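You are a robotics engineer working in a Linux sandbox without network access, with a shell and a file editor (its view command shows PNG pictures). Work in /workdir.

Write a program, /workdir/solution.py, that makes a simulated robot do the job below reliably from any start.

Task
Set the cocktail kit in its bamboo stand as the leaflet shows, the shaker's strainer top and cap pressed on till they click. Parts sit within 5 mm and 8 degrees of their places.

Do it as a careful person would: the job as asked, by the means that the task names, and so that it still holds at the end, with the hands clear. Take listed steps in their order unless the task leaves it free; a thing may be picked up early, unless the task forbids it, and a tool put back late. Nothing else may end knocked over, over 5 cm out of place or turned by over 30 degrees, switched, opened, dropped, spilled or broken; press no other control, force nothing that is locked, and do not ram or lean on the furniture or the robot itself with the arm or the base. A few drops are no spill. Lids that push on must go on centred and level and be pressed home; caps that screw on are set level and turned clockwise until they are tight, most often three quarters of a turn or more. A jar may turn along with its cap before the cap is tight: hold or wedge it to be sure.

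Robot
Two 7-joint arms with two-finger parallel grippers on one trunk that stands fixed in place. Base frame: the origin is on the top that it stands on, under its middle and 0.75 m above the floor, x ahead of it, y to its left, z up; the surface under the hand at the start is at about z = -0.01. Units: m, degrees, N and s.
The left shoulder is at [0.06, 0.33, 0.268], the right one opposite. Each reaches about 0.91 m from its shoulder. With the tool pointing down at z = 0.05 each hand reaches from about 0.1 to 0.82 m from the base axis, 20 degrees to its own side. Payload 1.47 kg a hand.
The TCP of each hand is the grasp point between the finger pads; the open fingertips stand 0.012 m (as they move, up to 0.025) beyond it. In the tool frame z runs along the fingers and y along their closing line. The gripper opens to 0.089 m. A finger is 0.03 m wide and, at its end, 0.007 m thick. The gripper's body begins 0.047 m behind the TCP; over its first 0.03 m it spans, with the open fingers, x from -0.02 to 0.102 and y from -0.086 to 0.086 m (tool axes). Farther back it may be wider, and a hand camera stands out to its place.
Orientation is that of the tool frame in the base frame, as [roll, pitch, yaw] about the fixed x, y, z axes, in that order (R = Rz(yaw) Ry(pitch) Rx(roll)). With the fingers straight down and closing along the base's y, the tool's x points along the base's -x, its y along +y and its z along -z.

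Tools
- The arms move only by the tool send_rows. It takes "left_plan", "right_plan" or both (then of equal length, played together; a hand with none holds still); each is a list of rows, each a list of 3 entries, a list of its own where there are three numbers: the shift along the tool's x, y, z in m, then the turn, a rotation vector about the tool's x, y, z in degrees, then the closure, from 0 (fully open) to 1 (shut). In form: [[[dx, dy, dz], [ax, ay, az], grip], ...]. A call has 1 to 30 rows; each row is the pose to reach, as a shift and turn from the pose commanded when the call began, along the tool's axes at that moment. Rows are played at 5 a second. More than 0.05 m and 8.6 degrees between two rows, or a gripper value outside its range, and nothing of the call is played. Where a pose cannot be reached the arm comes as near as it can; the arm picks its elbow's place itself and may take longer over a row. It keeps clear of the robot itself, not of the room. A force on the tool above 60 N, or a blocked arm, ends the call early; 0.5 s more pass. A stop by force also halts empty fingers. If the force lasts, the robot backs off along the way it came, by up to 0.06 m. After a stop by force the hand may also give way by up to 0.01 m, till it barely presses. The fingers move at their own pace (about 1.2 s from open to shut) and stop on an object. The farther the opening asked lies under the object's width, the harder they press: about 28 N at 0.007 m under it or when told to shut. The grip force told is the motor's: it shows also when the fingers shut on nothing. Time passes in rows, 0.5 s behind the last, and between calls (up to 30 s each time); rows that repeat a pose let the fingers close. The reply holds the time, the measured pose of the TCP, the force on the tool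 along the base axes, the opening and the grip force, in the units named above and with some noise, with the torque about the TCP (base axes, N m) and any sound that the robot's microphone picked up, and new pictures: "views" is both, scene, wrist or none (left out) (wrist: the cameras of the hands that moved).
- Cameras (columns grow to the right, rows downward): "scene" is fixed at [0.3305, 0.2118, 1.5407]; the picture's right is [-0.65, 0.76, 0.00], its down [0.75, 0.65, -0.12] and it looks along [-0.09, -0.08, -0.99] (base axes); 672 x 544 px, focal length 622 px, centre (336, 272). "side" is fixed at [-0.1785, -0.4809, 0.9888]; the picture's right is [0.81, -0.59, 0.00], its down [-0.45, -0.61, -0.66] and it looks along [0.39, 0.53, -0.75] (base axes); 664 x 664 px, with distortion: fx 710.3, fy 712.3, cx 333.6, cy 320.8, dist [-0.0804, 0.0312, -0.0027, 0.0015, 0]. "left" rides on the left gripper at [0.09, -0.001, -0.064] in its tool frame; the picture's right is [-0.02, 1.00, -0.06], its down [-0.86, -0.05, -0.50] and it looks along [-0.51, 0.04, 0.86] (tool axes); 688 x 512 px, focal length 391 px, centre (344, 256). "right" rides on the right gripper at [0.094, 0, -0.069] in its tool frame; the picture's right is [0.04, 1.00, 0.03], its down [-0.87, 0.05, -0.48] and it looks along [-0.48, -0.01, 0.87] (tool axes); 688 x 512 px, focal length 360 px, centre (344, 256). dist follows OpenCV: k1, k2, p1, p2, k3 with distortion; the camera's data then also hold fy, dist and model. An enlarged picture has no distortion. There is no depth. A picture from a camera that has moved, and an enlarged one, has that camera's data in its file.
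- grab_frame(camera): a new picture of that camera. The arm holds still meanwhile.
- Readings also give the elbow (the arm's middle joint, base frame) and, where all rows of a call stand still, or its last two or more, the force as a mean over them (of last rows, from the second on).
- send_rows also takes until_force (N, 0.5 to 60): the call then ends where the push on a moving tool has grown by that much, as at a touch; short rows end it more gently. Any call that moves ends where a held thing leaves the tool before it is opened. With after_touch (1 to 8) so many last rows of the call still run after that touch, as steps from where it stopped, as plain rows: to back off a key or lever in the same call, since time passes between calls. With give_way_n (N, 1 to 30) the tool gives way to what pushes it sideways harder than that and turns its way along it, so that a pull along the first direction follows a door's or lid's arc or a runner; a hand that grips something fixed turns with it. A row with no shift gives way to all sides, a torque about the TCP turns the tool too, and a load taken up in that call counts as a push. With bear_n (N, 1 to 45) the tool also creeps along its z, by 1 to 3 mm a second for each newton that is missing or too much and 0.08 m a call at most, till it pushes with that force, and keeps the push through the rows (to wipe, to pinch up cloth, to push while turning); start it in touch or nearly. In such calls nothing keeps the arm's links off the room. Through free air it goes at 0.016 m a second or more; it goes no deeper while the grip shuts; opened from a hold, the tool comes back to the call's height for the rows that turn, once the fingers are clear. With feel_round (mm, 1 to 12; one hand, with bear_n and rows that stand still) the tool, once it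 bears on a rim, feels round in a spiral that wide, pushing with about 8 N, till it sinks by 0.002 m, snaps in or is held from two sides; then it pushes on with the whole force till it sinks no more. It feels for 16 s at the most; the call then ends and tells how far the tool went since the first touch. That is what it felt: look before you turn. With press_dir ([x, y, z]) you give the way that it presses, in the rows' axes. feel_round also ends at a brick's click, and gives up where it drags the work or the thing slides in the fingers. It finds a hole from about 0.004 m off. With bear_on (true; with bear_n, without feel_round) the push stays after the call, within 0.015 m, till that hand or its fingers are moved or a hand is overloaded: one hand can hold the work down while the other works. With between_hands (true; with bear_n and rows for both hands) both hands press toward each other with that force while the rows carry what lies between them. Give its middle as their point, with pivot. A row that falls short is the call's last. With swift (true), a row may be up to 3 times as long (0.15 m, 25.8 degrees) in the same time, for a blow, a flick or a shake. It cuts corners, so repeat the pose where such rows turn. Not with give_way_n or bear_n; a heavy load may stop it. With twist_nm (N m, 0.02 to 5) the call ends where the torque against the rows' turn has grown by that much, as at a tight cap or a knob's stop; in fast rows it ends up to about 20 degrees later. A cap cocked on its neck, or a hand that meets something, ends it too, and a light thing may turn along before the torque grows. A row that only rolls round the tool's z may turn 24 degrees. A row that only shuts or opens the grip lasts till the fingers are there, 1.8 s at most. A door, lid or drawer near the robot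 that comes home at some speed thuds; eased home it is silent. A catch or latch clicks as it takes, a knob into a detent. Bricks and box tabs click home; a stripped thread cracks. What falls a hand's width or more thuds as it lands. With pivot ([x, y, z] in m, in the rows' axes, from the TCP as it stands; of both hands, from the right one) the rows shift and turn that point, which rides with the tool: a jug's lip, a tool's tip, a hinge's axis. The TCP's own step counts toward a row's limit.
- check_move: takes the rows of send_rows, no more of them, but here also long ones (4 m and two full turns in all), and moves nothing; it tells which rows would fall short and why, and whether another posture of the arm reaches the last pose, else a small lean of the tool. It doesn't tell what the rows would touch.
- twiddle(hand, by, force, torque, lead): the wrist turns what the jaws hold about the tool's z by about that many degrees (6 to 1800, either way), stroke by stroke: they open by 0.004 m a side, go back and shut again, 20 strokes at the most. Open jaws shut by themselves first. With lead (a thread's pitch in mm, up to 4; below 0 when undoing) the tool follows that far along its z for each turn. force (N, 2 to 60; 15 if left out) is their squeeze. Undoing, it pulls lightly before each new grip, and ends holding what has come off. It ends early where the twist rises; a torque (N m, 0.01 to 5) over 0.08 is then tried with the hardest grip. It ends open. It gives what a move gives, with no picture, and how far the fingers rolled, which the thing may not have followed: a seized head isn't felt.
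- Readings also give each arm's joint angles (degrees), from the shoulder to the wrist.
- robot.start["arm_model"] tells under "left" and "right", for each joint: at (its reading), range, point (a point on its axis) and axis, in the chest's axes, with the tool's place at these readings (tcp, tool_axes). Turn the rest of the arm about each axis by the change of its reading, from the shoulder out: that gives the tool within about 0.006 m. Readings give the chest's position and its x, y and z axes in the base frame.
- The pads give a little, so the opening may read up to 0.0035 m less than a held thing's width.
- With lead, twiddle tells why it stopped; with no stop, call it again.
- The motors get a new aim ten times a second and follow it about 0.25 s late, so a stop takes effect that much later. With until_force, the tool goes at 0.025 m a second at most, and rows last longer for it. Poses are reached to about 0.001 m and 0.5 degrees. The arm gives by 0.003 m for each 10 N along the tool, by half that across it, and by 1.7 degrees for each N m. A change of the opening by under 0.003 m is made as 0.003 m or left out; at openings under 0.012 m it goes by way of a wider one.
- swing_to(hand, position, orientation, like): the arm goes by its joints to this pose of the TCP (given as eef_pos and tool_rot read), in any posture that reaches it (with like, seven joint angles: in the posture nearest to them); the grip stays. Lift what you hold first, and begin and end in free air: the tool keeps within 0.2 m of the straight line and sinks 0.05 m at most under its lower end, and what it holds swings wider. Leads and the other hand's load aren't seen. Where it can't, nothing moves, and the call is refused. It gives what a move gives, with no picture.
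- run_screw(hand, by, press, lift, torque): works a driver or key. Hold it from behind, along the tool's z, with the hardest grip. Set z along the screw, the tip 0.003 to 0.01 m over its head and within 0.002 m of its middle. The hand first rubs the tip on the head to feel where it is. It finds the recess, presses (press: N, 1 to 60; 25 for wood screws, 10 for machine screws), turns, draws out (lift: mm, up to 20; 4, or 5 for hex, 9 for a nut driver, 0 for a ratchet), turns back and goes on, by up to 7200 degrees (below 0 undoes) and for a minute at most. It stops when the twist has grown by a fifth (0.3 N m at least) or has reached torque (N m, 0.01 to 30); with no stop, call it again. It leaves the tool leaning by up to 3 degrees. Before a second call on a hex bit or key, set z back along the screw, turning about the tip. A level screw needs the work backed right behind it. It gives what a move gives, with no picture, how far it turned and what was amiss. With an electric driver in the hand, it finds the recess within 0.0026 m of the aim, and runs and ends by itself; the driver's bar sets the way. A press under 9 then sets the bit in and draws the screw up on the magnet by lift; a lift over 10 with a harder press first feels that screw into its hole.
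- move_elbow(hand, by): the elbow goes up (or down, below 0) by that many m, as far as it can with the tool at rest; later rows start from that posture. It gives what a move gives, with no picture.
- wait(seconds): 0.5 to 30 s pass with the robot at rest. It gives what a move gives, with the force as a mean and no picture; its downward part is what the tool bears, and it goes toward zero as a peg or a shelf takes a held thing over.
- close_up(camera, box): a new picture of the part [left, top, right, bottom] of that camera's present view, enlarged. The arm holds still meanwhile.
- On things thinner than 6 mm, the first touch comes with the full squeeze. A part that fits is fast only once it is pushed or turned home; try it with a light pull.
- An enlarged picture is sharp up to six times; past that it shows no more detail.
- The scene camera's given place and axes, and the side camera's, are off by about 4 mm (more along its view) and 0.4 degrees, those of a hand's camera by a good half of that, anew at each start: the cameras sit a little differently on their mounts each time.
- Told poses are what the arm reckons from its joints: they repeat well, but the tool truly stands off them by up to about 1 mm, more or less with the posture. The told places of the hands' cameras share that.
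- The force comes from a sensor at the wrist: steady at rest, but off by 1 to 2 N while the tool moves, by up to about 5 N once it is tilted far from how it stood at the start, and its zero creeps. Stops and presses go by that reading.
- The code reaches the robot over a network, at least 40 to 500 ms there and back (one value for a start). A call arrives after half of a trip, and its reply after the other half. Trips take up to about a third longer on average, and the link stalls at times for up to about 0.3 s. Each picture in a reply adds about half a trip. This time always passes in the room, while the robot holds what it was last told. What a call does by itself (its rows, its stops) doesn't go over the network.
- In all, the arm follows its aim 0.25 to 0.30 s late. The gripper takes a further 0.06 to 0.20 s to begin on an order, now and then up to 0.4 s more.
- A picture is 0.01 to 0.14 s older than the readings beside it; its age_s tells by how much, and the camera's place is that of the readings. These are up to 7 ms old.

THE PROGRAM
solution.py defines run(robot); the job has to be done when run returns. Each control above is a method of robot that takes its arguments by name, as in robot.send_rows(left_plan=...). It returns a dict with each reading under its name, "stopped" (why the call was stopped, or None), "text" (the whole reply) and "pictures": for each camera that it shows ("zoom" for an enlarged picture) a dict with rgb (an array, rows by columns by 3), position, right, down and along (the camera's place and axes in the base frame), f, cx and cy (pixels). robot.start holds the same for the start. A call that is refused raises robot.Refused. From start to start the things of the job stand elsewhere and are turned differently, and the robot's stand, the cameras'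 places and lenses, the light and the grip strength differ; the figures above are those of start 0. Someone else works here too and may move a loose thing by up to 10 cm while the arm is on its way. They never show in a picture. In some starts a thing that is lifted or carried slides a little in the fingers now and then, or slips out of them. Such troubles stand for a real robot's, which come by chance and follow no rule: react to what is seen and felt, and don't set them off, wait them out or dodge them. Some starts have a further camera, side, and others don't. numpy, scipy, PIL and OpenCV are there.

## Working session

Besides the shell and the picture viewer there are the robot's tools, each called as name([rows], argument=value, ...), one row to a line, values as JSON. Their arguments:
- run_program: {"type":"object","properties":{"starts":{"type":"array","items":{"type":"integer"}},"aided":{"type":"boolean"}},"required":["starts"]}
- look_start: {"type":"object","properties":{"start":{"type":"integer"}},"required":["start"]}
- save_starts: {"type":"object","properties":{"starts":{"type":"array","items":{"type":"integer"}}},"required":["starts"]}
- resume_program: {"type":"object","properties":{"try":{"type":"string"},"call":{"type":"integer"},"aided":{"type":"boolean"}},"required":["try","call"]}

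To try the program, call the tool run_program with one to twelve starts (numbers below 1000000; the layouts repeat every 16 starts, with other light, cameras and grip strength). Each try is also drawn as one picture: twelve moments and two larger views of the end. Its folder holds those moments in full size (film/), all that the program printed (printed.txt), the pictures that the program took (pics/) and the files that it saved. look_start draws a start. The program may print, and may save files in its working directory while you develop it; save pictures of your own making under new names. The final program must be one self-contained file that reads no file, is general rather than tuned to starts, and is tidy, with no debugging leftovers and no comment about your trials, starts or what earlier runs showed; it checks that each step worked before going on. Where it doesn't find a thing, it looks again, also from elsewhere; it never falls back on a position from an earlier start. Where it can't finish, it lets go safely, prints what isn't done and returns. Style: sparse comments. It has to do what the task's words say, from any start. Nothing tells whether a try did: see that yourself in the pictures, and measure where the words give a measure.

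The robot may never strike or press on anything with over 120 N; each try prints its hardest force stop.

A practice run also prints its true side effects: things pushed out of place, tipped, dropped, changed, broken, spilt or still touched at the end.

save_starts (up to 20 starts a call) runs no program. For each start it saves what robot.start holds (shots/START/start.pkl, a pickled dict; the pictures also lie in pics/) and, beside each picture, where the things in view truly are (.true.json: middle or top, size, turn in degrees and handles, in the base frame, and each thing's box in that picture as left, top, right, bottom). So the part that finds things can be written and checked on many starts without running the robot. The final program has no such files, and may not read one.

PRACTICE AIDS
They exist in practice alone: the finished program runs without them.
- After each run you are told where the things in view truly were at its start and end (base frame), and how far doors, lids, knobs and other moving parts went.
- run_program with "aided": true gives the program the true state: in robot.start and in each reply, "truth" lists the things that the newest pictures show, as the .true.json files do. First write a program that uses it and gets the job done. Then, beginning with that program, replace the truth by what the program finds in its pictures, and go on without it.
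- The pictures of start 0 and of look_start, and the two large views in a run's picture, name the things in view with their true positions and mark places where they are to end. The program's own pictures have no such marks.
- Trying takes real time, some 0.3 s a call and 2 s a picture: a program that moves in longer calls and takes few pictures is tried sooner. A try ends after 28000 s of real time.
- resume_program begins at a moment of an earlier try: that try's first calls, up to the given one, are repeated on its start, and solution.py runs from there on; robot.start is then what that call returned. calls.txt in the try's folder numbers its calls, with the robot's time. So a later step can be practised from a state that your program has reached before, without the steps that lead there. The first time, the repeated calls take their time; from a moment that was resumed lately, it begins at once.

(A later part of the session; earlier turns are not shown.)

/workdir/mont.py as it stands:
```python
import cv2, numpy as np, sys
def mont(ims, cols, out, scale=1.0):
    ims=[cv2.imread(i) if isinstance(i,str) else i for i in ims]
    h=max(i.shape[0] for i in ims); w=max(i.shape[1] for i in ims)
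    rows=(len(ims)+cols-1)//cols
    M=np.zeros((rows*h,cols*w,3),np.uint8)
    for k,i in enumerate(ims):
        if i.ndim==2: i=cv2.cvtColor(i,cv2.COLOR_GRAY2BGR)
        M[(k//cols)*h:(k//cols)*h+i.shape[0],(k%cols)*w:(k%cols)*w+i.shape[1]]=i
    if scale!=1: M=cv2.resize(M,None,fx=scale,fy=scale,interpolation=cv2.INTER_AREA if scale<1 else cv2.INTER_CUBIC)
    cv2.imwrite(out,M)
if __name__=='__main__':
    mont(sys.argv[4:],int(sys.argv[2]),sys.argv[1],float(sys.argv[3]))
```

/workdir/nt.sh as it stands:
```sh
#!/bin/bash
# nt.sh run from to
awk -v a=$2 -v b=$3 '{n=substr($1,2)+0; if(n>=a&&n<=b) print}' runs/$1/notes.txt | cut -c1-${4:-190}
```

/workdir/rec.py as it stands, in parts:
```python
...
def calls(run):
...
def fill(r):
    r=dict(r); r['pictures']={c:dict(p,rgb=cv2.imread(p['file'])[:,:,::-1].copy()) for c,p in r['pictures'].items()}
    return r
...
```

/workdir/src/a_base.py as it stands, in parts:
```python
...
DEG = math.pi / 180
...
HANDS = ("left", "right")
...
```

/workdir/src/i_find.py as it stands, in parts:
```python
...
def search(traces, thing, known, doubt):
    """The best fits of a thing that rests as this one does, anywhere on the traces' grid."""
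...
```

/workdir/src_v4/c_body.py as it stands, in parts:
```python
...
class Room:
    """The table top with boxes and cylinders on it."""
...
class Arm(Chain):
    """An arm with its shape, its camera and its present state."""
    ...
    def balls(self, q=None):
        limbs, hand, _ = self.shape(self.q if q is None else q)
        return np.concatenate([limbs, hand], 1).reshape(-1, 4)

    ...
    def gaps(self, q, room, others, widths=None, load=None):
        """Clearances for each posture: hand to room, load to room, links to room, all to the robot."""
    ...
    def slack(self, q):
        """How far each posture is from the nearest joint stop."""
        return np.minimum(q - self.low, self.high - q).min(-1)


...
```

```bash
cd /workdir && ./nt.sh 022_start137 148 222 130 | grep -v "!"; ./nt.sh 022_start133 330 376 130 | grep -v "!"; python3 mont.py v/a.png 1 0.8 runs/022_start137/k164* runs/022_start137/k192* runs/022_start133/k351* 
```

```text
[150 244]   before grasp left 0.7868 1 [-1.26 -1.13  1.64]
[152 246]   before grasp left 0.8645 1 [0.43 0.01 0.59]
[154 251]   width 0.0403 0.04083
[160 262]   anchor left 0.8382 0.5352 [-0.14  0.13  0.27 -0.12  0.12  0.27]
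[161 262]   anchor right 0.8961 0.6562 [-0.17  0.86  1.74  0.95 -0.06  0.72]
[161 262]   in hand [0.81 0.66] [-0.34 -0.37  0.13] 0.1675
[161 262]   at [ 0.87 -0.03 80.3 ] 0.266
[163 266]   anchor left 0.8593 0.3711 [-0.22  0.01  0.54  0.15  0.5  -0.08]
[164 266]   anchor right 0.8286 0.5195 [-0.2   0.97  1.75  0.61 -0.41  0.52]
[164 266]   in hand [0.7 0.7] [-0.21  0.33 -0.35] 0.2737
[164 266]   at [-0.29 -0.05  8.15] 0.3999
[165 270]   blocked [ 0.28 -0.25  0.54]
[166 287]   felt [ 1.23 -1.6  -1.05] [-2.9 -1.3  8.4]
[168 288]   anchor left 0.8671 0.2969 [-0.27 -0.01  0.55  0.19  0.12 -0.3 ]
[169 288]   anchor right 0.8631 0.5156 [-0.32  0.93  1.84  0.58 -0.4   0.17]
[169 288]   in hand [0.78 0.64] [-0.11  0.17  2.01] 3.904
[169 288]   at [6.45 6.58 0.96] 4.15
[171 291]   anchor left 0.8453 0.3555 [-0.39  0.17  0.36  0.09  0.28  0.03]
[172 291]   anchor right 0.8274 0.5234 [-0.31  0.85  1.85  0.45 -0.54  0.24]
[175 296]   anchor left 0.8559 0.3516 [-0.31  0.1   0.44  0.23  0.37  0.05]
[176 296]   anchor right 0.812 0.4219 [-0.26 -0.71  0.41 -0.2  -0.18 -0.28]
[176 296]   in hand [0.69 0.76 0.65] [-0.14 -0.35 -0.32] 0.3453
[176 296]   at [ 0.05 -0.08  7.42] 0.6707
[177 300]   blocked [ 0.69 -0.35  0.32]
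[178 317]   felt [ 0.95 -1.24 -2.77] [-2.1 -1.8  6.9]
[180 319]   sunk [ 2.57  1.25 -2.74] [ 0.2 -0.7  0.7]
[181 319]   anchor left 0.8436 0.3203 [-0.09 -0.14  0.63  0.19  0.24 -0.28]
[182 319]   anchor right 0.7858 0.3867 [-0.28 -0.71  0.33 -0.19 -0.03 -0.27]
[182 319]   in hand [0.73 0.81] [-1.24  1.08  3.19] 8.158
[182 319]   at [ 8.55 13.39  1.36] 8.088
[188 335]   anchor left 0.8319 0.5312 [ 0.01  0.18  0.3   0.02 -0.02  0.36]
[189 335]   anchor right 0.8801 0.6797 [-0.18  1.28  1.78  0.9  -0.13  0.86]
[189 335]   in hand [0.71 0.72] [ 0.4  -0.82  0.83] 0.6248
[189 335]   at [-0.28 -0.49 80.61] 0.6288
[191 338]   anchor left 0.7911 0.3359 [-0.18  0.13  0.43 -0.12  0.51  0.33]
[192 338]   anchor right 0.845 0.5078 [-0.15  0.96  1.94  0.63 -0.52  0.7 ]
[192 338]   in hand [0.67 0.66] [-0.13 -0.18 -0.26] 0.2335
[192 338]   at [0.44 0.08 7.74] 0.3729
[193 342]   blocked [ 0.52 -0.5   0.74]
[194 359]   felt [-2.07 -3.23 -0.96] [ 6.3 -0.7  6.5]
[196 360]   anchor left 0.8352 0.3242 [-0.24  0.35  0.54 -0.25  0.5   0.44]
[197 360]   anchor right 0.8411 0.4375 [ 0.05  1.14  2.04  0.17 -0.28  0.98]
[197 360]   in hand [0.73 0.71] [-1.49  0.31  1.55] 2.919
[197 360]   at [-1.37  4.06  0.99] 3.923
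[199 362]   anchor left 0.8299 0.3359 [-0.19  0.3   0.23 -0.1   0.44  0.34]
[200 362]   anchor right 0.8465 0.457 [-0.22  1.12  1.81  0.89 -0.45  0.62]
[203 368]   anchor left 0.8027 0.3398 [-0.15  0.22  0.26 -0.07  0.41  0.29]
[204 368]   anchor right 0.7681 0.418 [-0.5  -0.64  0.64 -0.13 -0.24 -0.31]
[204 368]   in hand [0.59 0.71 0.72] [0.15 0.35 0.32] 0.5667
[204 368]   at [-4.4   2.46  6.09] 0.6228
[206 370]   anchor left 0.8118 0.3477 [-0.19  0.13  0.41 -0.02  0.35  0.27]
[207 370]   anchor right 0.7676 0.418 [-0.52 -0.62  0.66 -0.14 -0.23 -0.26]
[211 377]   anchor left 0.8072 0.3438 [-0.22  0.17  0.34 -0.09  0.46  0.4 ]
[212 377]   anchor right 0.8334 0.4258 [1.   0.56 1.58 0.97 0.03 0.11]
[212 377]   in hand [0.59 0.77 0.71] [ 0.    0.06 -0.02] 0.1501
[212 377]   at [-5.15  2.7   6.1 ] 1.17
[214 379]   anchor left 0.8289 0.3438 [-0.28  0.2   0.39 -0.06  0.43  0.4 ]
[215 379]   anchor right 0.832 0.4258 [1.   0.56 1.59 0.98 0.02 0.08]
[215 379]   in hand [0.59 0.76 0.73] [-0.04 -0.07 -0.04] 0.05933
[215 379]   at [-5.14  2.72  6.16] 1.12
[217 382]   anchor left 0.8261 0.3477 [-0.25  0.24  0.35 -0.08  0.44  0.38]
[218 382]   anchor right 0.8313 0.4258 [1.   0.84 1.44 1.09 0.02 0.01]
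[218 382]   in hand [0.61 0.74 0.72] [-0.02 -0.01  0.03] 0.02919
[218 382]   at [-5.14  2.69  6.29] 1.099
[220 384]   anchor left 0.8073 0.3398 [-0.25  0.19  0.41 -0.06  0.46  0.4 ]
[221 384]   anchor right 0.8325 0.4258 [0.99 0.83 1.45 1.09 0.02 0.01]
[221 384]   in hand [0.62 0.75 0.71] [-0.02  0.06  0.02] 0.03513
[221 384]   at [-5.14  2.73  6.31] 1.128
[330 557] refused
[336 566]   in hand [0.69 0.78] [-0.17 -0.41 -0.63] 0.6198
[339 572]   width 0.0028 0.00261
[347 588]   anchor left 0.8901 0.3984 [ 0.55 -0.03  0.55 -0.06  0.19  0.16]
[348 588]   anchor right 0.8332 0.4727 [-0.04  0.15  0.09 -0.05  0.25  0.06]
[348 588]   in hand [0.76 0.77] [ 0.51 -0.21 -0.57] 1.479
[348 588]   at [-0.55  0.6  79.71] 1.45
[350 591]   anchor left 0.815 0.3438 [ 0.48 -0.38  0.42  0.12  0.15  0.21]
[351 591]   anchor right 0.8272 0.418 [-0.03  0.11  0.12 -0.01  0.23  0.19]
[351 591]   in hand [0.76 0.7 ] [-0.25  0.13  0.18] 0.1568
[351 591]   at [-0.78 -0.9   8.59] 0.2194
[352 595]   blocked [-0.96 -0.92  0.48]
[353 612]   felt [ 0.89 -3.09  0.39] [-1.4  0.   6.3]
[355 613]   anchor left 0.7928 0.2852 [ 0.54 -0.11  0.34 -0.41  0.15  0.1 ]
[356 613]   anchor right 0.7969 0.418 [ 0.04  0.06  0.04 -0.08  0.22  0.17]
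[356 613]   in hand [0.64 0.76] [-0.31 -0.37  0.12] 0.4622
[356 613]   at [ 0.53 -1.99  0.61] 0.6219
[358 616]   anchor left 0.8173 0.3398 [ 0.54 -0.42  0.43  0.1   0.17  0.24]
[359 616]   anchor right 0.7838 0.4297 [ 0.17 -0.18  0.21 -0.09  0.18  0.1 ]
[360 616]   anchor left 0.8363 0.3398 [ 0.52 -0.4   0.42  0.11  0.14  0.22]
[361 616]   anchor right 0.7852 0.4297 [ 0.13 -0.21  0.19 -0.04  0.22  0.12]
[361 616]   in hand [0.77 0.66 0.76] [0.07 0.49 0.3 ] 0.7946
[361 616]   at [-0.86 -0.33  7.41] 0.6419
[362 626]   blocked [-1.01 -1.92  0.91]
[363 643]   felt [ 0.43 -0.81  0.22] [2.  0.4 5.7]
[365 644]   anchor left 0.7413 0.3047 [ 0.49 -0.21  0.34 -0.2   0.08  0.14]
[366 644]   anchor right 0.8413 0.3867 [ 0.02  0.08  0.28 -0.1   0.13  0.19]
[366 644]   in hand [0.69 0.79] [-0.03  0.39  0.22] 0.6841
[366 644]   at [ 3.96 -1.2   0.53] 0.7686
[368 647]   anchor left 0.8269 0.3398 [ 0.51 -0.39  0.42  0.13  0.18  0.22]
[369 647]   anchor right 0.8277 0.4023 [ 0.04  0.01  0.02 -0.07  0.24  0.15]
[370 647]   anchor left 0.8216 0.3398 [ 0.52 -0.37  0.42  0.14  0.16  0.22]
[371 647]   anchor right 0.8259 0.4062 [ 0.03  0.08  0.01 -0.08  0.22  0.09]
[371 647]   in hand [0.79 0.45 0.79] [0.08 0.22 0.1 ] 0.8875
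[371 647]   at [ 0.65 -0.42  6.73] 0.6568
[372 661]   blocked [0.99 0.43 0.64]
[373 670]   felt [  1.18  -1.19 -39.13] [0.1 0.2 0.1]
[375 673]   sunk [  1.09  -1.67 -37.5 ] [ 0.1 -0.3  0.6]
[376 673]   anchor left 0.7329 0.332 [ 0.55 -0.28  0.27 -0.4   0.04 -0.01]
```

View /workdir/v/a.png

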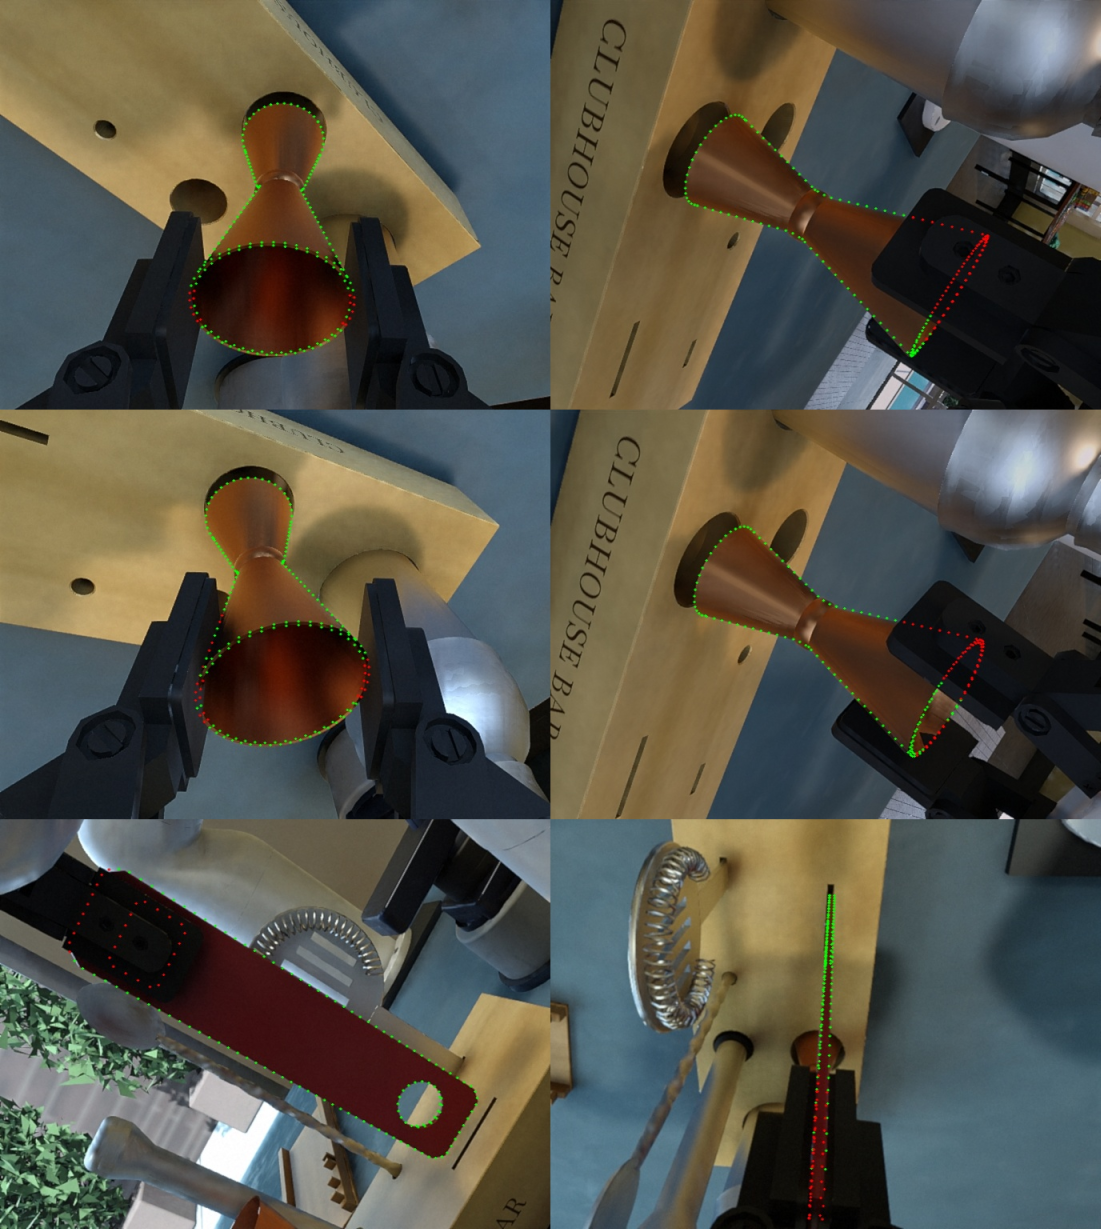

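```bash
cd /workdir; ./nt.sh 022_start137 183 245 200 | grep -E "!|at \[|refused|sunk"; cat > /tmp/a.py <<'E'
from dev import *
import rec
c=rec.calls('022_start137'); st=rec.fill(c[0][2]); arms={h:Arm(st,h) for h in HANDS}
for i in (162,165,166,167,190,193,194,195,198,205,213,216):
    n,k,r=c[i]
    p=k.get('left_plan'); q=np.radians(r['left_joint angles']); a=arms['left']
    print(i,n,len(p),np.array(p[-1][0])*1e3,np.array(p[-1][1]),np.array(r['left_eef_pos'])*1e3,r['left_ft_force'],'slack',round(a.slack(q)/DEG),a.gaps(q,Room(0,[]),arms['right'].balls(np.radians(r['right_joint angles'])))[0,3].round(3))
print(c[213][2]['text'])
E
./py /tmp/a.py
```

```text
[189 335]   at [-0.28 -0.49 80.61] 0.6288
[192 338]   at [0.44 0.08 7.74] 0.3729
[193 342]     ! send_rows stopped in row 11 (left hand): the force on the tool changed by as much as was asked; the commanded pose now l 
[194 359]     ! send_rows  the left tool went since the first touch: [-0.0025, -0.004, -0.0018]
[197 360]   at [-1.37  4.06  0.99] 3.923
[204 368]   at [-4.4   2.46  6.09] 0.6228
[212 377]   at [-5.15  2.7   6.1 ] 1.17
[215 379]   at [-5.14  2.72  6.16] 1.12
[218 382]   at [-5.14  2.69  6.29] 1.099
[221 384]   at [-5.14  2.73  6.31] 1.128
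[224 387]   at [-5.87  2.07  5.96] 1.157
[227 390]   at [-5.74  2.34  6.08] 1.092
[230 392]   at [-5.83  2.4   6.27] 1.235
[233 395]   at [-5.38  2.04  6.45] 0.7265
[240 402]   at [ 0.67 -0.5  81.16] 0.2489
[243 405]   at [-0.11 -0.28  7.73] 0.2505
[245 411]     ! send_rows stopped in row 6 (left hand): the force on the tool changed by as much as was asked; the commanded pose now li 
[245 411]   sunk [  0.13  -0.49 -13.48] [ 0.2 -0.2  0.3]
162 send_rows 9 [ 0.2139 -0.2782 72.1676] [0.0575 0.1374 0.018 ] [245.7 -93.1 142.5] [0.4, 0.0, -0.5] slack 55 0.047
165 send_rows 15 [ 0.1975  0.349  13.6524] [ 0.0844 -0.2604  0.0003] [246.  -93.8 134.9] [0.3, -0.1, 0.6] slack 55 0.043
166 send_rows 3 [0. 0. 0.] [0. 0. 0.] [247.6 -93.7 133.3] [-2.9, -1.3, 8.4] slack 54 0.039
167 send_rows 1 [ 0.0076 -0.0238 -4.6199] [0. 0. 0.] [248.6 -91.1 133.1] [-0.1, -0.5, 0.8] slack 54 0.04
190 send_rows 9 [ -3.2678 -15.6963  71.0446] [-0.5685  0.2584 -0.0204] [247.1 -93.7 136.8] [0.1, -0.5, -0.5] slack 48 0.114
193 send_rows 14 [-0.4618 -3.1154 13.3804] [ 0.0766 -0.2206  0.0034] [247.4 -94.2 129.8] [0.4, -0.7, 0.4] slack 48 0.114
194 send_rows 3 [0. 0. 0.] [0. 0. 0.] [245.3 -98.6 128.1] [6.3, -0.7, 6.5] slack 49 0.109
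195 send_rows 1 [ 0.1616  0.7549 -3.4907] [0. 0. 0.] [243.6 -97.7 128.3] [6.0, 0.0, 2.3] slack 48 0.109
198 send_rows 5 [ 2.0246 -3.1574 -7.9776] [-3.4711  1.5088  1.0338] [243.5 -95.2 133.2] [0.1, -0.5, -0.7] slack 47 0.116
205 send_rows 5 [-0.187   0.2614  0.4183] [-0.1177 -0.5543 -0.0085] [243.6 -95.3 133.3] [0.4, -0.7, -0.7] slack 47 0.085
213 send_rows 5 [-0.0007  0.0609 -0.0099] [0.1432 0.0441 0.009 ] [243.5 -95.4 133.4] [0.2, -0.7, -0.7] slack 47 0.118
216 send_rows 5 [ 0.0411 -0.0588 -0.0523] [-0.0556 -0.0203 -0.0035] [243.5 -95.4 133.5] [0.3, -0.3, -0.6] slack 47 0.118
clock: 379.4
left_eef_pos: [0.2435, -0.0954, 0.1334]
left_tool_rot: [164.7, -2.6, -43.7]
left_ft_force: [0.2, -0.7, -0.7]
left_torque: [0.1, 0.03, -0.03]
left_width: 0.0376
left_gripper_force: 19.1
left_joint angles: [36.2, 2.5, 26.1, 133.6, 20.5, 38.5, 2.7]
left_elbow: [0.095, 0.276, 0.5589]
right_eef_pos: [0.2809, -0.3288, 0.1253]
right_tool_rot: [104.1, -41.5, -168.0]
right_ft_force: [-0.1, 0.5, 0.5]
right_torque: [-0.07, 0.02, 0.03]
right_width: 0.0888
right_gripper_force: 0.0
right_joint angles: [-35.0, 20.5, -2.0, 135.3, 31.8, 100.5, 144.4]
right_elbow: [0.1828, -0.419, 0.5239]
left joints allow a turn about the tool's z of: [180.0, -170.0]
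chest position: [0.0001, -0.0001, 0.268]
chest axes: [[1.0, 0.0, 0.0], [0.0, 1.0, 0.0], [0.0, 0.0, 1.0]]
```

```bash
cd /workdir && cat > /tmp/a.py <<'E'
import rec,glob,re,collections
S=collections.Counter()
for run in glob.glob('runs/02[0-2]*'):
    for n,k,r in rec.calls(run[5:]):
        if isinstance(r,str): S['REF '+re.sub(r'-?[\d.]+','#',r).replace('left','H').replace('right','H')]+=1; continue
        for l in r['text'].splitlines():
            if n in('send_rows','swing_to') and not l.startswith(('clock','left','right','chest')): S[re.sub(r'-?\d[\d.]*','#',l).replace('left','H').replace('right','H')]+=1
for k,v in S.most_common(): print(v,k[:420])
E
./py /tmp/a.py
```

```text
202 stopped in row # (H hand): the force on the tool changed by as much as was asked; the commanded pose now lies on the row's line, as far along as the tool got
71 REF it found no way there; nothing moved
44 heard: snap
37 stopped in row # (H hand): the held thing H the tool; the commanded pose is now the measured one
20 the H tool went since the first touch: [#, #, #]
9 stopped in row # (H hand): it sank and bears again, or is held from two sides; the commanded pose is now the measured one
2 heard: thud
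2 stopped (H hand): the held thing H the tool; the commanded pose is now the measured one
```

```bash
cd /workdir; cat > exp/st2.py <<'E'
import glob,re,sys,collections
D=collections.defaultdict(list); C=collections.Counter()
for f in sorted(glob.glob('/workdir/runs/0[12]*_*/notes.txt')):
    if int(f.split('/')[-2][:3])<int(sys.argv[1]): continue
    part=None; b=None; h=''
    for l in open(f):
        m=re.search(r'\] take (\w+ ?\w*) (left|right)',l)
        if m: part=m.group(1)+('' if 'None' in l else ' HO')
        m=re.search(r'(blocked|felt|sunk) \[([^\]]*)\]',l)
        if m:
            v=[float(x) for x in m.group(2).split()]
            if m.group(1)=='blocked': b=v
            elif m.group(1)=='felt': D[part].append('%s(%.1f,%.1f,%.0f)%s'%(f.split('/')[-2][-3:],*b,'+' if v[2]<-5 else '-'))
            elif b is None: C[part]+=1
        if ' at [' in l or 'check' in l: b=None
for k in sorted(set(D)|set(C)): print(k,'clean',C[k],' '.join(D[k]))
E
python3 exp/st2.py 15
```

```text
bar spoon clean 36 207(-0.1,0.6,2)+ 127(0.1,0.1,-11)+
bar spoon HO clean 8 
bottle opener clean 22 112(-0.2,0.2,0)- 112(0.4,0.7,0)+ 114(0.2,0.2,0)+ 115(-0.5,-0.4,0)+ 203(0.6,-0.6,0)+ 204(0.2,-0.8,0)+ 205(0.5,-0.1,6)- 205(-1.6,0.5,6)- 205(-0.2,-0.1,6)- 205(-0.8,-1.0,6)- 205(1.5,-0.1,6)- 205(-0.4,-1.0,6)- 205(0.7,0.8,6)- 205(-0.3,0.5,6)- 205(-0.1,-0.1,6)- 206(-0.4,0.3,0)+ 209(-0.4,-0.4,0)+ 124(0.1,-0.5,0)+ 130(0.7,-0.1,0)+ 131(-0.0,-0.6,0)+
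bottle opener HO clean 8 104(-0.2,1.1,0)+ 200(-0.1,0.3,0)- 133(-1.0,-0.9,0)- 133(-1.0,-1.9,1)- 133(1.0,0.4,1)+ 136(-0.6,-0.1,1)+
cocktail strainer clean 31 123(0.0,-0.6,1)-
cocktail strainer HO clean 7 104(0.2,-0.4,1)+ 109(-0.2,0.3,1)+ 200(0.3,0.3,1)- 200(-0.1,-1.5,1)+ 202(1.4,-0.9,2)+ 209(-0.3,-1.1,2)- 209(0.7,-1.2,1)+ 119(0.7,0.3,1)- 120(-0.4,0.1,1)+ 133(-0.7,-0.2,1)- 135(0.9,0.5,1)+ 136(-0.1,0.3,2)+
jigger clean 36 104(-0.4,-0.2,0)+ 113(-0.4,-0.0,-0)+ 201(0.3,0.1,0)- 202(0.7,0.3,-0)+ 122(0.3,-1.1,-0)+ 122(-0.4,1.8,0)+ 127(0.3,0.8,1)+ 137(0.3,-0.2,1)- 137(0.7,-0.3,0)- 137(0.5,-0.5,1)-
jigger HO clean 1 
muddler clean 44 
shaker cap clean 42 
shaker cap HO clean 2 
shaker tin clean 43 
shaker tin HO clean 1 
strainer top clean 44 
```

```bash
cd /workdir && ls && cat src/m_job.py
```

```text
build.py
cases
dev.py
dr.sh
ed.py
exp
mont.py
nt.sh
pics
py
rec.py
runs
shots
solution.py
src
src_v1
src_v2
src_v3
src_v4
start0
sumr.sh
v


# ------------------------------------------------------------------ the job

HOVER = 0.008
OVERRUN = 0.011


class Hold:
    """A part in a hand."""

    def __init__(self, part, scale, arm, grasp):
        self.part, self.scale, self.arm, self.grasp = part, scale, arm, grasp
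        self.depth = part.depth * scale
        self.well_in = -0.55 * self.depth
        self.pads = apply(inverse(grasp.pose), grasp.point)
        self.way, self.spin, self.kept = None, None, []
        arm.load = grasp.load(self.thing)

    @property
    def thing(self):
        return Thing(self.part.shape, self.arm.pose @ inverse(self.grasp.pose), self.scale)

    def keep_views(self, views):
        """Keeps views of the part for the next fits, in which they ride with the hand."""
        self.kept = [(view, inverse(self.arm.pose) @ view.pose) for view in views]

    def refit(self, views, room, pushed=0.0):
        """Finds how the part now sits in the fingers; it may have been pushed that far up through them."""
        for view, relative in self.kept:
            view.pose = self.arm.pose @ relative
        views = views + [view for view, _ in self.kept]
        thing, pivot = self.thing, apply(self.arm.pose, self.pads)
        (x, y, z), axis = self.arm.pose[:3, :3].T, thing.pose[:3, 2]
        twists = [y * 2 * DEG, np.cross(y, axis) * 1.2 * DEG] + [axis * 2 * DEG] * (thing.shape in (STRAINER, OPENER))
        ways = freedom([x * 0.002, z * 0.002, y * MM], twists)

        def slid(slide, swivel):
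            guess = moved(thing.at(shifted(thing.pose, axis * slide)), vec(0, 0, 0, *(y * swivel), 0), pivot)
            result = Fit(guess, views, ways, pivot, room=room)
            result.bonus = -1.5 * abs(slide)
            return result

        steady = Fit(thing, views, 0.35 * ways, pivot, room=room)
        if pushed and not steady.share:
            return True
        steady.bonus = 0.04
        fit = best_fit([steady] + [slid(0.006 * k, 0) for k in range(-2, 2 + round(pushed / 0.006))])
        for enough, limit in ((0.58, 42), (0.4, 119)):
            if fit.score < enough:
                swivelled = [slid(0.009 * k, a * DEG) for k in (-2, -1, 0) for a in range(-limit, limit + 1, 7)]
                fit = best_fit([fit] + [each for each in swivelled if each.score > 0.55])
        fit = Fit(fit.thing, views, 0.5 * ways, pivot, 1, room)
        note("  in hand", fit.scores.values(), apply(inverse(thing.pose), fit.thing.point(self.grasp.point / self.scale)) * 1e3 - self.grasp.point * 1e3, gap(thing.pose, fit.thing.pose)[1] / DEG)  #DEV
        keep(self.part.name, views, fit.thing)  #DEV
        if fit.score < 0.4:
            return False
        self.grasp.pose = inverse(fit.thing.pose) @ self.arm.pose
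        self.arm.load = self.grasp.load(thing)
        return True


class Job(Scout):
    """Sets the parts in their places, and sets right what goes wrong."""

    def __init__(self, robot):
        super().__init__(robot)
        self.hold = None
        self.done, self.clicked = set(), set()

    def approach(self, way, opening=FINGERTIPS.width):
        self.planner.tried.append(way.pose)
        self.rig.set_opening(way.arm, opening)
        self.enter(way)
        return way.arm

    def grip(self, arm, grasp):
        self.rig.set_opening(arm, max(grasp.width - 0.012, 0))
        note("  width", arm.width, grasp.width)  #DEV
        if not max(grasp.width - 0.0055, 0.0012) < arm.width < grasp.width + 0.003:
            raise Failed("the fingers did not close on it")

    def confirm(self, shape, hand):
        """Measures a loose thing from close by."""
        thing, room = self.things[shape], self.room(shape)
        ways = on_table(0.002, 0, 0.5 * MM) if thing.is_round else on_table(0.002, DEG, 0.5 * MM)
        for camera in (hand, *self.rig.fixed):
            view = self.rig.look(camera, thing.corners(0.012))
            fit = Fit(thing, [view], ways, room=room)
            note("  before grasp", camera, fit.score, fit.share, (fit.thing.middle - thing.middle) * 1e3)  #DEV
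            keep(shape.name, [view], fit.thing)  #DEV
            if fit.share > 0.25:
                if fit.score < 0.48:
                    raise Failed("it is not where it was")
                self.things[shape] = fit.thing
                break
        return self.things[shape]

    def is_flipped(self, strainer, hand):
        """Whether the strainer lies on its other face, going by the wires of its coil."""
        expected = apply(inverse(strainer.pose), self.rig.camera(hand)[:3, 3])[1] < 0
        coil = Thing(COIL, spins(strainer.pose, 2)[0 if expected else 1], strainer.scale)
        fit = Fit(coil, [self.rig.look(hand, strainer.corners(0.012))], on_table(0.1 * MM), starts=1, doubt=MM)
        note("  coil", expected, fit.score, fit.share)  #DEV
        return fit.share > 0.15 and (fit.score > 0.55) != expected

    def take(self, part, face_known=False):
        shape, thing = part.shape, self.things[part.shape]
        way, taken = self.planner.transfer(part, thing, part.seated(self.things[part.base]),
                                           self.obstacles(), self.obstacles(shape))
        if way is None:
            self.drag(thing)
            raise Failed("there was no room to grip it")
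        grasp, relative = way.grasp, inverse(thing.pose) @ way.pose
        note("take", part.name, way.arm.hand, grasp, taken)  #DEV
        arm = self.approach(way, grasp.opening)
        thing = self.confirm(shape, arm.hand)
        if shape is STRAINER and not face_known and self.is_flipped(thing, arm.hand):
            self.things[shape] = thing.at(spins(thing.pose, 2)[1])
            return self.take(part, True)
        self.rig.glide(arm, pick_track(thing.pose @ relative)[1])
        thing = self.confirm(shape, arm.hand)
        _, near, goal, _, lifted = pick_track(thing.pose @ relative)
        self.rig.glide(arm, near, goal, step=0.004, until_force=6)
        if gap(arm.pose, goal)[0] > 0.004:
            raise Failed("the fingers met something")
        if grasp.scrapes:
            self.rig.glide(arm, backed(goal, -0.009), step=MM, until_force=4)
            self.rig.glide(arm, backed(arm.aim, max(fingertip(grasp.width) - fingertip(grasp.opening) - MM, 0)))
            grasp.pose = inverse(thing.pose) @ arm.pose
        self.grip(arm, grasp)
        self.hold = Hold(part, thing.scale, arm, grasp)
        self.rig.snapped = False
        self.clicked.discard(part)
        self.planner.tried = []
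        del self.things[shape]
        self.rig.glide(arm, backed(arm.aim, 0, 0.004), backed(arm.aim, 0, 0.012), lifted, step=0.015)
        if taken:
            self.hand_over(self.hold, taken)

    def drag(self, thing):
        """Draws a part out into the open, with the fingertips on its back."""
        room, outline = self.obstacles(thing.shape), thing.edges(thing.middle + EZ)[0]

        def freeness(pull):
            return (sum(room.solid_distance(outline + pull * share, 0.04).min() for share in (0.25, 0.75, 1.5))
                    + 3 * pull @ (0.38 * EX - thing.middle))

        pull = max((0.045 * heading(a) for a in RANDOM.uniform(0, 2 * math.pi, 24)), key=freeness)
        grasps, strokes = [Grasp(FINGERTIPS, 0, 1, EX, slant * DEG, 1) for slant in (0, 30)], []
        for share in (0.5, 0.15, 0.85):
            plumb = thing.point(EZ * share * thing.shape.length) + EZ * np.arange(0, 0.1, MM)[:, None]
            back = pose(plumb[np.argmax(Room(-1, thing.solids()).solid_distance(plumb) > 0.004)])
            strokes += [[T, shifted(T, pull)] for grasp in grasps for T in spins(back, 8) @ grasp.pose]
        way = self.planner.touch(grasps[0], strokes, room)
        arm = self.approach(way)
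        self.rig.glide(arm, way.track[1], backed(way.pose, 0.01))
        self.rig.glide(arm, way.pose, backed(way.pose, 0, -0.015), step=0.0015, until_force=3)
        self.rig.glide(arm, shifted(arm.aim, pull), step=0.003, bear_n=4, press_dir=(-arm.aim[2, :3]).tolist())
        self.steer(arm, backed(arm.aim, 0, 0.08))

    def hand_over(self, hold, taken):
        ways = None
        for _ in range(4):
            ways = ways or self.planner.handover(hold.arm, hold.grasp, taken, hold.thing, self.obstacles())
        if ways is None:
            raise Failed("found no place to hand it over")
        giver, taker = ways[0].arm, ways[1].arm
        self.rig.set_opening(taker, taken.opening + 0.012)
        self.enter(ways[0])
        self.travel(taker, ways[1].postures[0])
        self.rig.wait(0.5)
        seen = hold.refit([self.rig.look(hand, hold.thing.corners(0.02)) for hand in HANDS], None)
        goal = hold.thing.pose @ taken.pose
        if not seen or ball_gap(place_balls(goal, taker.hand_balls(taken.widths)), giver.balls()) < 0.002:
            raise Failed("it has slid too far to be handed over")
        self.rig.glide(taker, backed(goal, 0.05))
        self.rig.glide(taker, goal, step=0.004, until_force=6)
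        if gap(taker.pose, goal)[0] > 0.004:
            raise Failed("the fingers met something")
        self.grip(taker, taken)
        giver.load = NO_BALLS
        self.hold = Hold(hold.part, hold.scale, taker, taken)
        self.rig.set_opening(giver, hold.grasp.opening)
        self.steer(giver, backed(giver.aim, 0.12))

    def bring(self, hold):
        """Carries the part over its place, with the other hand's camera watching."""
        seated, way = hold.part.seated(self.things[hold.part.base]), None
        for _ in range(3):
            way = way or self.planner.place(hold.arm, hold.grasp, hold.part, seated, self.obstacles())
        if way is None:
            raise Failed("found no way to its place")
        hold.way, hold.spin = way, inverse(seated.pose) @ way.pose @ inverse(hold.grasp.pose)
        hold.keep_views([])
        self.enter(way)
        self.watch_mouth(hold, way.pose @ hold.arm.mount)

    def watch_mouth(self, hold, camera):
        """Has the free hand look at the part's opening, across the given camera's line of sight."""
        mouth, face = self.mouth(hold.part), self.things[STAND].pose[:3, 1]
        side = unit((camera[:3, 3] - mouth) * (1, 1, 0))
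        marks = np.array([mouth + heading(a) * 0.012 + EZ * z for a in range(6) for z in (0.002, 0.02)])

        def price(direction):
            edge_on = not hold.part.shape.turned and abs(direction @ face) < 0.25
            return 3 * (unit(direction * (1, 1, 0)) @ side) ** 2 + direction[2] + 2 * edge_on + RANDOM.uniform(0, 0.3)

        self.watch(self.mate(hold.arm), marks, price, hold.arm.bulk(hold.way.postures[2:], NO_BALLS))

    def mouth(self, part):
        return part.above(self.things[part.base], 0)[:3, 3]

    def offset(self, hold):
        return hold.part.offset(hold.thing, self.things[hold.part.base])

    def tool_at(self, hold, height):
        """The tool's pose when the part's foot is at this height over its opening."""
        return hold.part.above(self.things[hold.part.base], height) @ hold.spin @ hold.grasp.pose

    def look_at_mouth(self, hold, pushed=0.0):
        thing, mouth = hold.thing, self.mouth(hold.part)
        points = np.vstack([thing.corners(0.015), thing.corners() + EZ * pushed, mouth + 0.045 * CROSS])
        return self.look_at_stand(points, mouth, thing.solids())

    def measure(self, hold, pushed):
        """Measures the held part against its opening; tells whether it was seen."""
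        part, views = hold.part, self.look_at_mouth(hold, pushed)
        if part.base is not STAND and not pushed:
            fit = Fit(self.things[part.base], views, on_table(1.5 * MM, 0, MM, 0.6 * DEG), self.mouth(part),
                      room=self.room(part.base, extra=hold.thing.solids()))
            note("  base", fit.scores.values(), fit.steps)  #DEV
            if fit.score > 0.4:
                self.things[part.base] = fit.thing
            elif fit.share > 0.4 and fit.score < 0.3:
                raise Missing(f"the {part.base.name} is not in its place")
        return hold.refit(views, self.room(), pushed)

    def sink(self, hold):
        """Lowers the part till it touches; tells whether it did."""
        reply = self.rig.glide(hold.arm, self.tool_at(hold, -hold.depth - OVERRUN), step=0.0025, until_force=5)
        note("  sunk", self.offset(hold) * 1e3 / hold.scale, hold.arm.force)  #DEV
        return bool(reply["stopped"])

    def insert(self, hold):
        """Lowers the part, and feels for the opening if it meets the rim; tells whether it went straight home."""
        arm, touched = hold.arm, False
        hold.keep_views([])
        entry = [self.tool_at(hold, height) for height in (HOVER - MM, -0.006)]
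        if self.offset(hold)[2] < -0.006 or not self.rig.glide(arm, *entry, step=MM, until_force=4)["stopped"]:
            touched = self.sink(hold)
        height = self.offset(hold)[2]
        if height < hold.well_in:
            return touched and abs(height + hold.depth) < 0.2 * hold.depth
        note("  blocked", self.offset(hold) * 1e3)  #DEV
        self.rig.rows(arm, [arm.aim] * 3, bear_n=7, feel_round=3, press_dir=(-arm.aim[2, :3]).tolist())
        found = self.offset(hold)[2] < height - 0.002
        note("  felt", self.offset(hold) * 1e3, arm.force)  #DEV
        self.rig.glide(arm, backed(arm.aim, 0, 0.55 * MM * max(arm.force[2], 0)))
        arm.aim = arm.pose
        if found:
            self.sink(hold)
        return False

    def hover(self, hold):
        height = self.offset(hold)[2]
        heights = (max(height - 0.02, HOVER + 0.004), HOVER + 0.004, HOVER + MM, HOVER)
        self.rig.glide(hold.arm, backed(hold.arm.aim, 0, max(HOVER - height, 0)),
                       *(self.tool_at(hold, each) for each in heights), step=0.015)

    def lower(self, hold):
        """Looks and moves by turns till the part is well in its opening; tells whether it is."""
        arm, mate, planned, pushed = hold.arm, self.mate(hold.arm), hold.grasp.pose, 0.0
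        for look in range(12):
            if not self.measure(hold, pushed):
                return False
            *aside, height = self.offset(hold)
            lean = gap(arm.pose, self.tool_at(hold, height))[1]
            note("  at", vec(*aside, height) * 1e3, lean / DEG)  #DEV
            if height < hold.well_in:
                return True
            if np.dot(gap(planned, hold.grasp.pose), (1, 0.06)) > 0.007:
                planned, track = hold.grasp.pose, place_track(self.tool_at(hold, -hold.depth), hold.depth)
                if norm(aside) > 0.015 or not self.can_follow(arm, track[1:], self.obstacles()):
                    return False
            if height < -0.0025 or not pushed and height < HOVER + 0.006 and norm(aside) < 0.002 and lean < 2 * DEG:
                if self.insert(hold):
                    return True
                pushed = hold.depth + OVERRUN
                continue
            self.hover(hold)
            if pushed or look == 3:
                hold.keep_views([view for view in self.look_at_mouth(hold) if view.camera == mate.hand])
                self.watch_mouth(hold, self.rig.camera(mate.hand))
            pushed = 0.0
        return False

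    def seat(self, hold):
        for _ in range(4):
            try:
                self.bring(hold)
                if self.lower(hold):
                    break
                self.lift_out(hold)
            except Shifted:
                self.lift_out(hold)
                self.look_again(self.things[STAND].middle)
        else:
            raise Failed("it did not go in")
        self.things[hold.part.shape] = hold.thing
        self.let_go(hold.arm)
        self.check(hold.part)

    def lift_out(self, hold):
        self.steer(hold.arm, backed(hold.arm.aim, 0, np.clip(0.06 - self.offset(hold)[2], 0, 0.1)))

    def let_go(self, arm):
        """Opens the fingers, at first only a little so that a tall part can settle, and backs away."""
        arm.load, width = NO_BALLS, arm.width
        self.rig.set_opening(arm, width + 0.004)
        self.rig.set_opening(arm, width + SPARE)
        self.steer(arm, *place_track(arm.aim, 0)[-2:])

    def check(self, part):
        seated = part.seated(self.things[part.base])
        views = self.look_at_stand(seated.corners(0.03), seated.middle)
        fit = best_fit(self.fits_in_place(part, views))
        keep("check", views, fit.thing)  #DEV
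        self.things[part.shape] = fit.thing
        note("  check", fit.scores.values(), part.offset(fit.thing, self.things[part.base]) * 1e3 / seated.scale, between(fit.thing.pose[:3, 2], EZ) / DEG, tell(self, part))  #DEV
        if fit.score < 0.48 or not self.sits(part):
            raise Failed("it is not seen in its place")

    def press(self, part):
        """Presses a lid with the fingertips, harder step by step, till it clicks."""
        thing = self.things[part.shape]
        grasp, top = Grasp(FINGERTIPS, 0, 1, EX, 0, 1), thing.pose @ pose(EZ * thing.shape.length * thing.scale)
        way = self.planner.touch(grasp, [[T] for T in spins(top, ROUND) @ grasp.pose], self.obstacles(part.shape))
        arm = self.approach(way)
        self.rig.glide(arm, backed(way.pose, 0.03), backed(way.pose, 0.006))
        zero = arm.force
        self.rig.glide(arm, backed(way.pose, -0.002), step=0.0015)
        for _ in range(24):
            drift = arm.pose[:3, 3] - way.pose[:3, 3]
            if self.rig.snapped or norm(arm.force - zero) > 51 or norm(drift) > 0.008:
                break
            self.rig.glide(arm, shifted(arm.aim, -0.0025 * EZ - drift * (1, 1, 0)), step=MM)
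        note("  pressed", drift * 1e3, arm.force - zero)  #DEV
        self.rig.glide(arm, way.pose, backed(way.pose, 0.07), step=0.012)
        if not self.rig.snapped:
            raise Failed("it did not click")

    def square(self, part):
        """Pinches the spoon's bowl square to the stand, and turns it round if it then faces the back."""
        seated, twists = part.seated(self.things[STAND]), [[0]]
        grasp = Grasp(Grip([193], 5.5, offset=2), 0, seated.scale, EX, 0, 1)
        grasp.widths.append(0.04)
        for _ in range(3):
            strokes = [[seated.pose @ upright((0, 0, 0), angle) @ T for angle in twist]
                       for T in spins(grasp.pose, 2) for twist in twists]
            way = self.planner.touch(grasp, strokes, self.obstacles(part.shape))
            arm = self.approach(way, grasp.widths[-1])
            self.rig.glide(arm, backed(way.pose, 0.05))
            if self.rig.glide(arm, way.pose, step=0.005, until_force=5)["stopped"]:
                raise Failed("the fingers met something")
            self.grip(arm, grasp)
            self.rig.glide(arm, *way.track[2:-2])
            self.let_go(arm)
            views = self.look_at_stand(seated.corners(0.03), seated.middle)
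            front, back = (Fit(seated.at(T), views, on_table(MM, 2 * DEG, 1.5 * MM, 1.5 * DEG), self.mouth(part),
                               room=self.room(part.shape)) for T in spins(seated.pose, 2))
            note("  faces", front.score, front.trust, back.trust, tell(self, part))  #DEV
            if max(front.score, back.score) < 0.42:
                raise Failed("it is not seen in its place")
            if front.trust > back.trust - 0.015:
                return
            twists = np.linspace((math.pi, -math.pi), 0, 10).T
        raise Failed("it faces the back")

    def put_down(self, hold):
        self.lift_out(hold)
        way = self.planner.lay(hold.arm, hold.grasp, hold.thing, self.obstacles())
        self.enter(way)
        self.rig.glide(hold.arm, backed(way.pose, 0, 0.03))
        self.rig.glide(hold.arm, backed(way.pose, 0, -0.01), step=0.003, until_force=4)
        self.let_go(hold.arm)

    def free_hands(self):
        """Sets down what is held and takes the hands clear; gives where the part last was, if it was in a hand."""
        hold, self.hold = self.hold, None
        last = hold and hold.thing.middle
        for arm in sorted(self.arms.values(), key=lambda arm: len(arm.load)):
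            for _ in range(3):
                try:
                    if len(arm.load):
                        self.put_down(hold)
                        last = hold.thing.middle
                    elif arm.gaps(arm.q, self.obstacles(), self.mate(arm).bulk())[0, [0, 3]].min() < 0.025:
                        self.let_go(arm)
                    break
                except Failed:
                    last = hold and hold.thing.middle
        self.rig.wait(2)
        return last

    def attempt(self, part, near):
        if part.shape not in self.things:
            self.refind(part.shape, near)
        if part.base not in self.things:
            raise Missing(f"the {part.base.name} is not in its place")
        if not self.sits(part):
            self.take(part)
            self.seat(self.hold)
        self.hold = None
        if part.base is not STAND and part not in self.clicked:
            if not self.rig.snapped:
                self.press(part)
            self.clicked.add(part)
        if part.shape is SPOON:
            self.square(part)
        self.done.add(part)

    def install(self, part):
        """Sets one part; after a mishap it finds the part anew and starts over."""
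        near = None
        for _ in range(9):
            try:
                return self.attempt(part, near)
            except Failed as trouble:
                note("TROUBLE", part.name, trouble)  #DEV
                print(f"The {part.name}: {trouble}.")
                near = self.free_hands()
                if part.shape in self.things:
                    near = self.things.pop(part.shape).middle
                if isinstance(trouble, Missing):
                    break

    def inspect(self):
        """Takes a last look, and strikes off the parts that it finds out of their places."""
        stand = self.things[STAND]
        points = np.vstack([stand.corners(), stand.corners() + 0.18 * EZ])
        views = self.look_round(stand.middle + 0.05 * CROSS + 0.12 * EZ, points, (0.38,))
        self.review(views)
        for part in filter(self.sits, PARTS):
            fit = best_fit(self.fits_in_place(part, views, DOUBT))
            note("inspect", part.name, fit.score, fit.share, part.offset(fit.thing, self.things[part.base]) * 1e3, tell(self, part))  #DEV
            if fit.share > 0.3 and fit.score < 0.4:
                del self.things[part.shape]
        self.done = set(filter(self.sits, self.done))

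    def undone(self):
        return [part for part in PARTS if part not in self.done]

    def work(self):
        self.survey()
        for _ in range(2):
            for part in self.undone():
                if PART_OF.get(part.base) not in self.undone():
                    self.install(part)
            self.inspect()
            if not self.undone():
                break


def run(robot):
    job = Job(robot)
    try:
        job.work()
    except Exception as trouble:
        note(traceback.format_exc())  #DEV
        print(f"Stopped: {trouble}.")
        with contextlib.suppress(Failed):
            job.free_hands()
    names = ", ".join(part.name for part in job.undone())
    print(f"Not done: {names}." if names else "The kit is set.")
```

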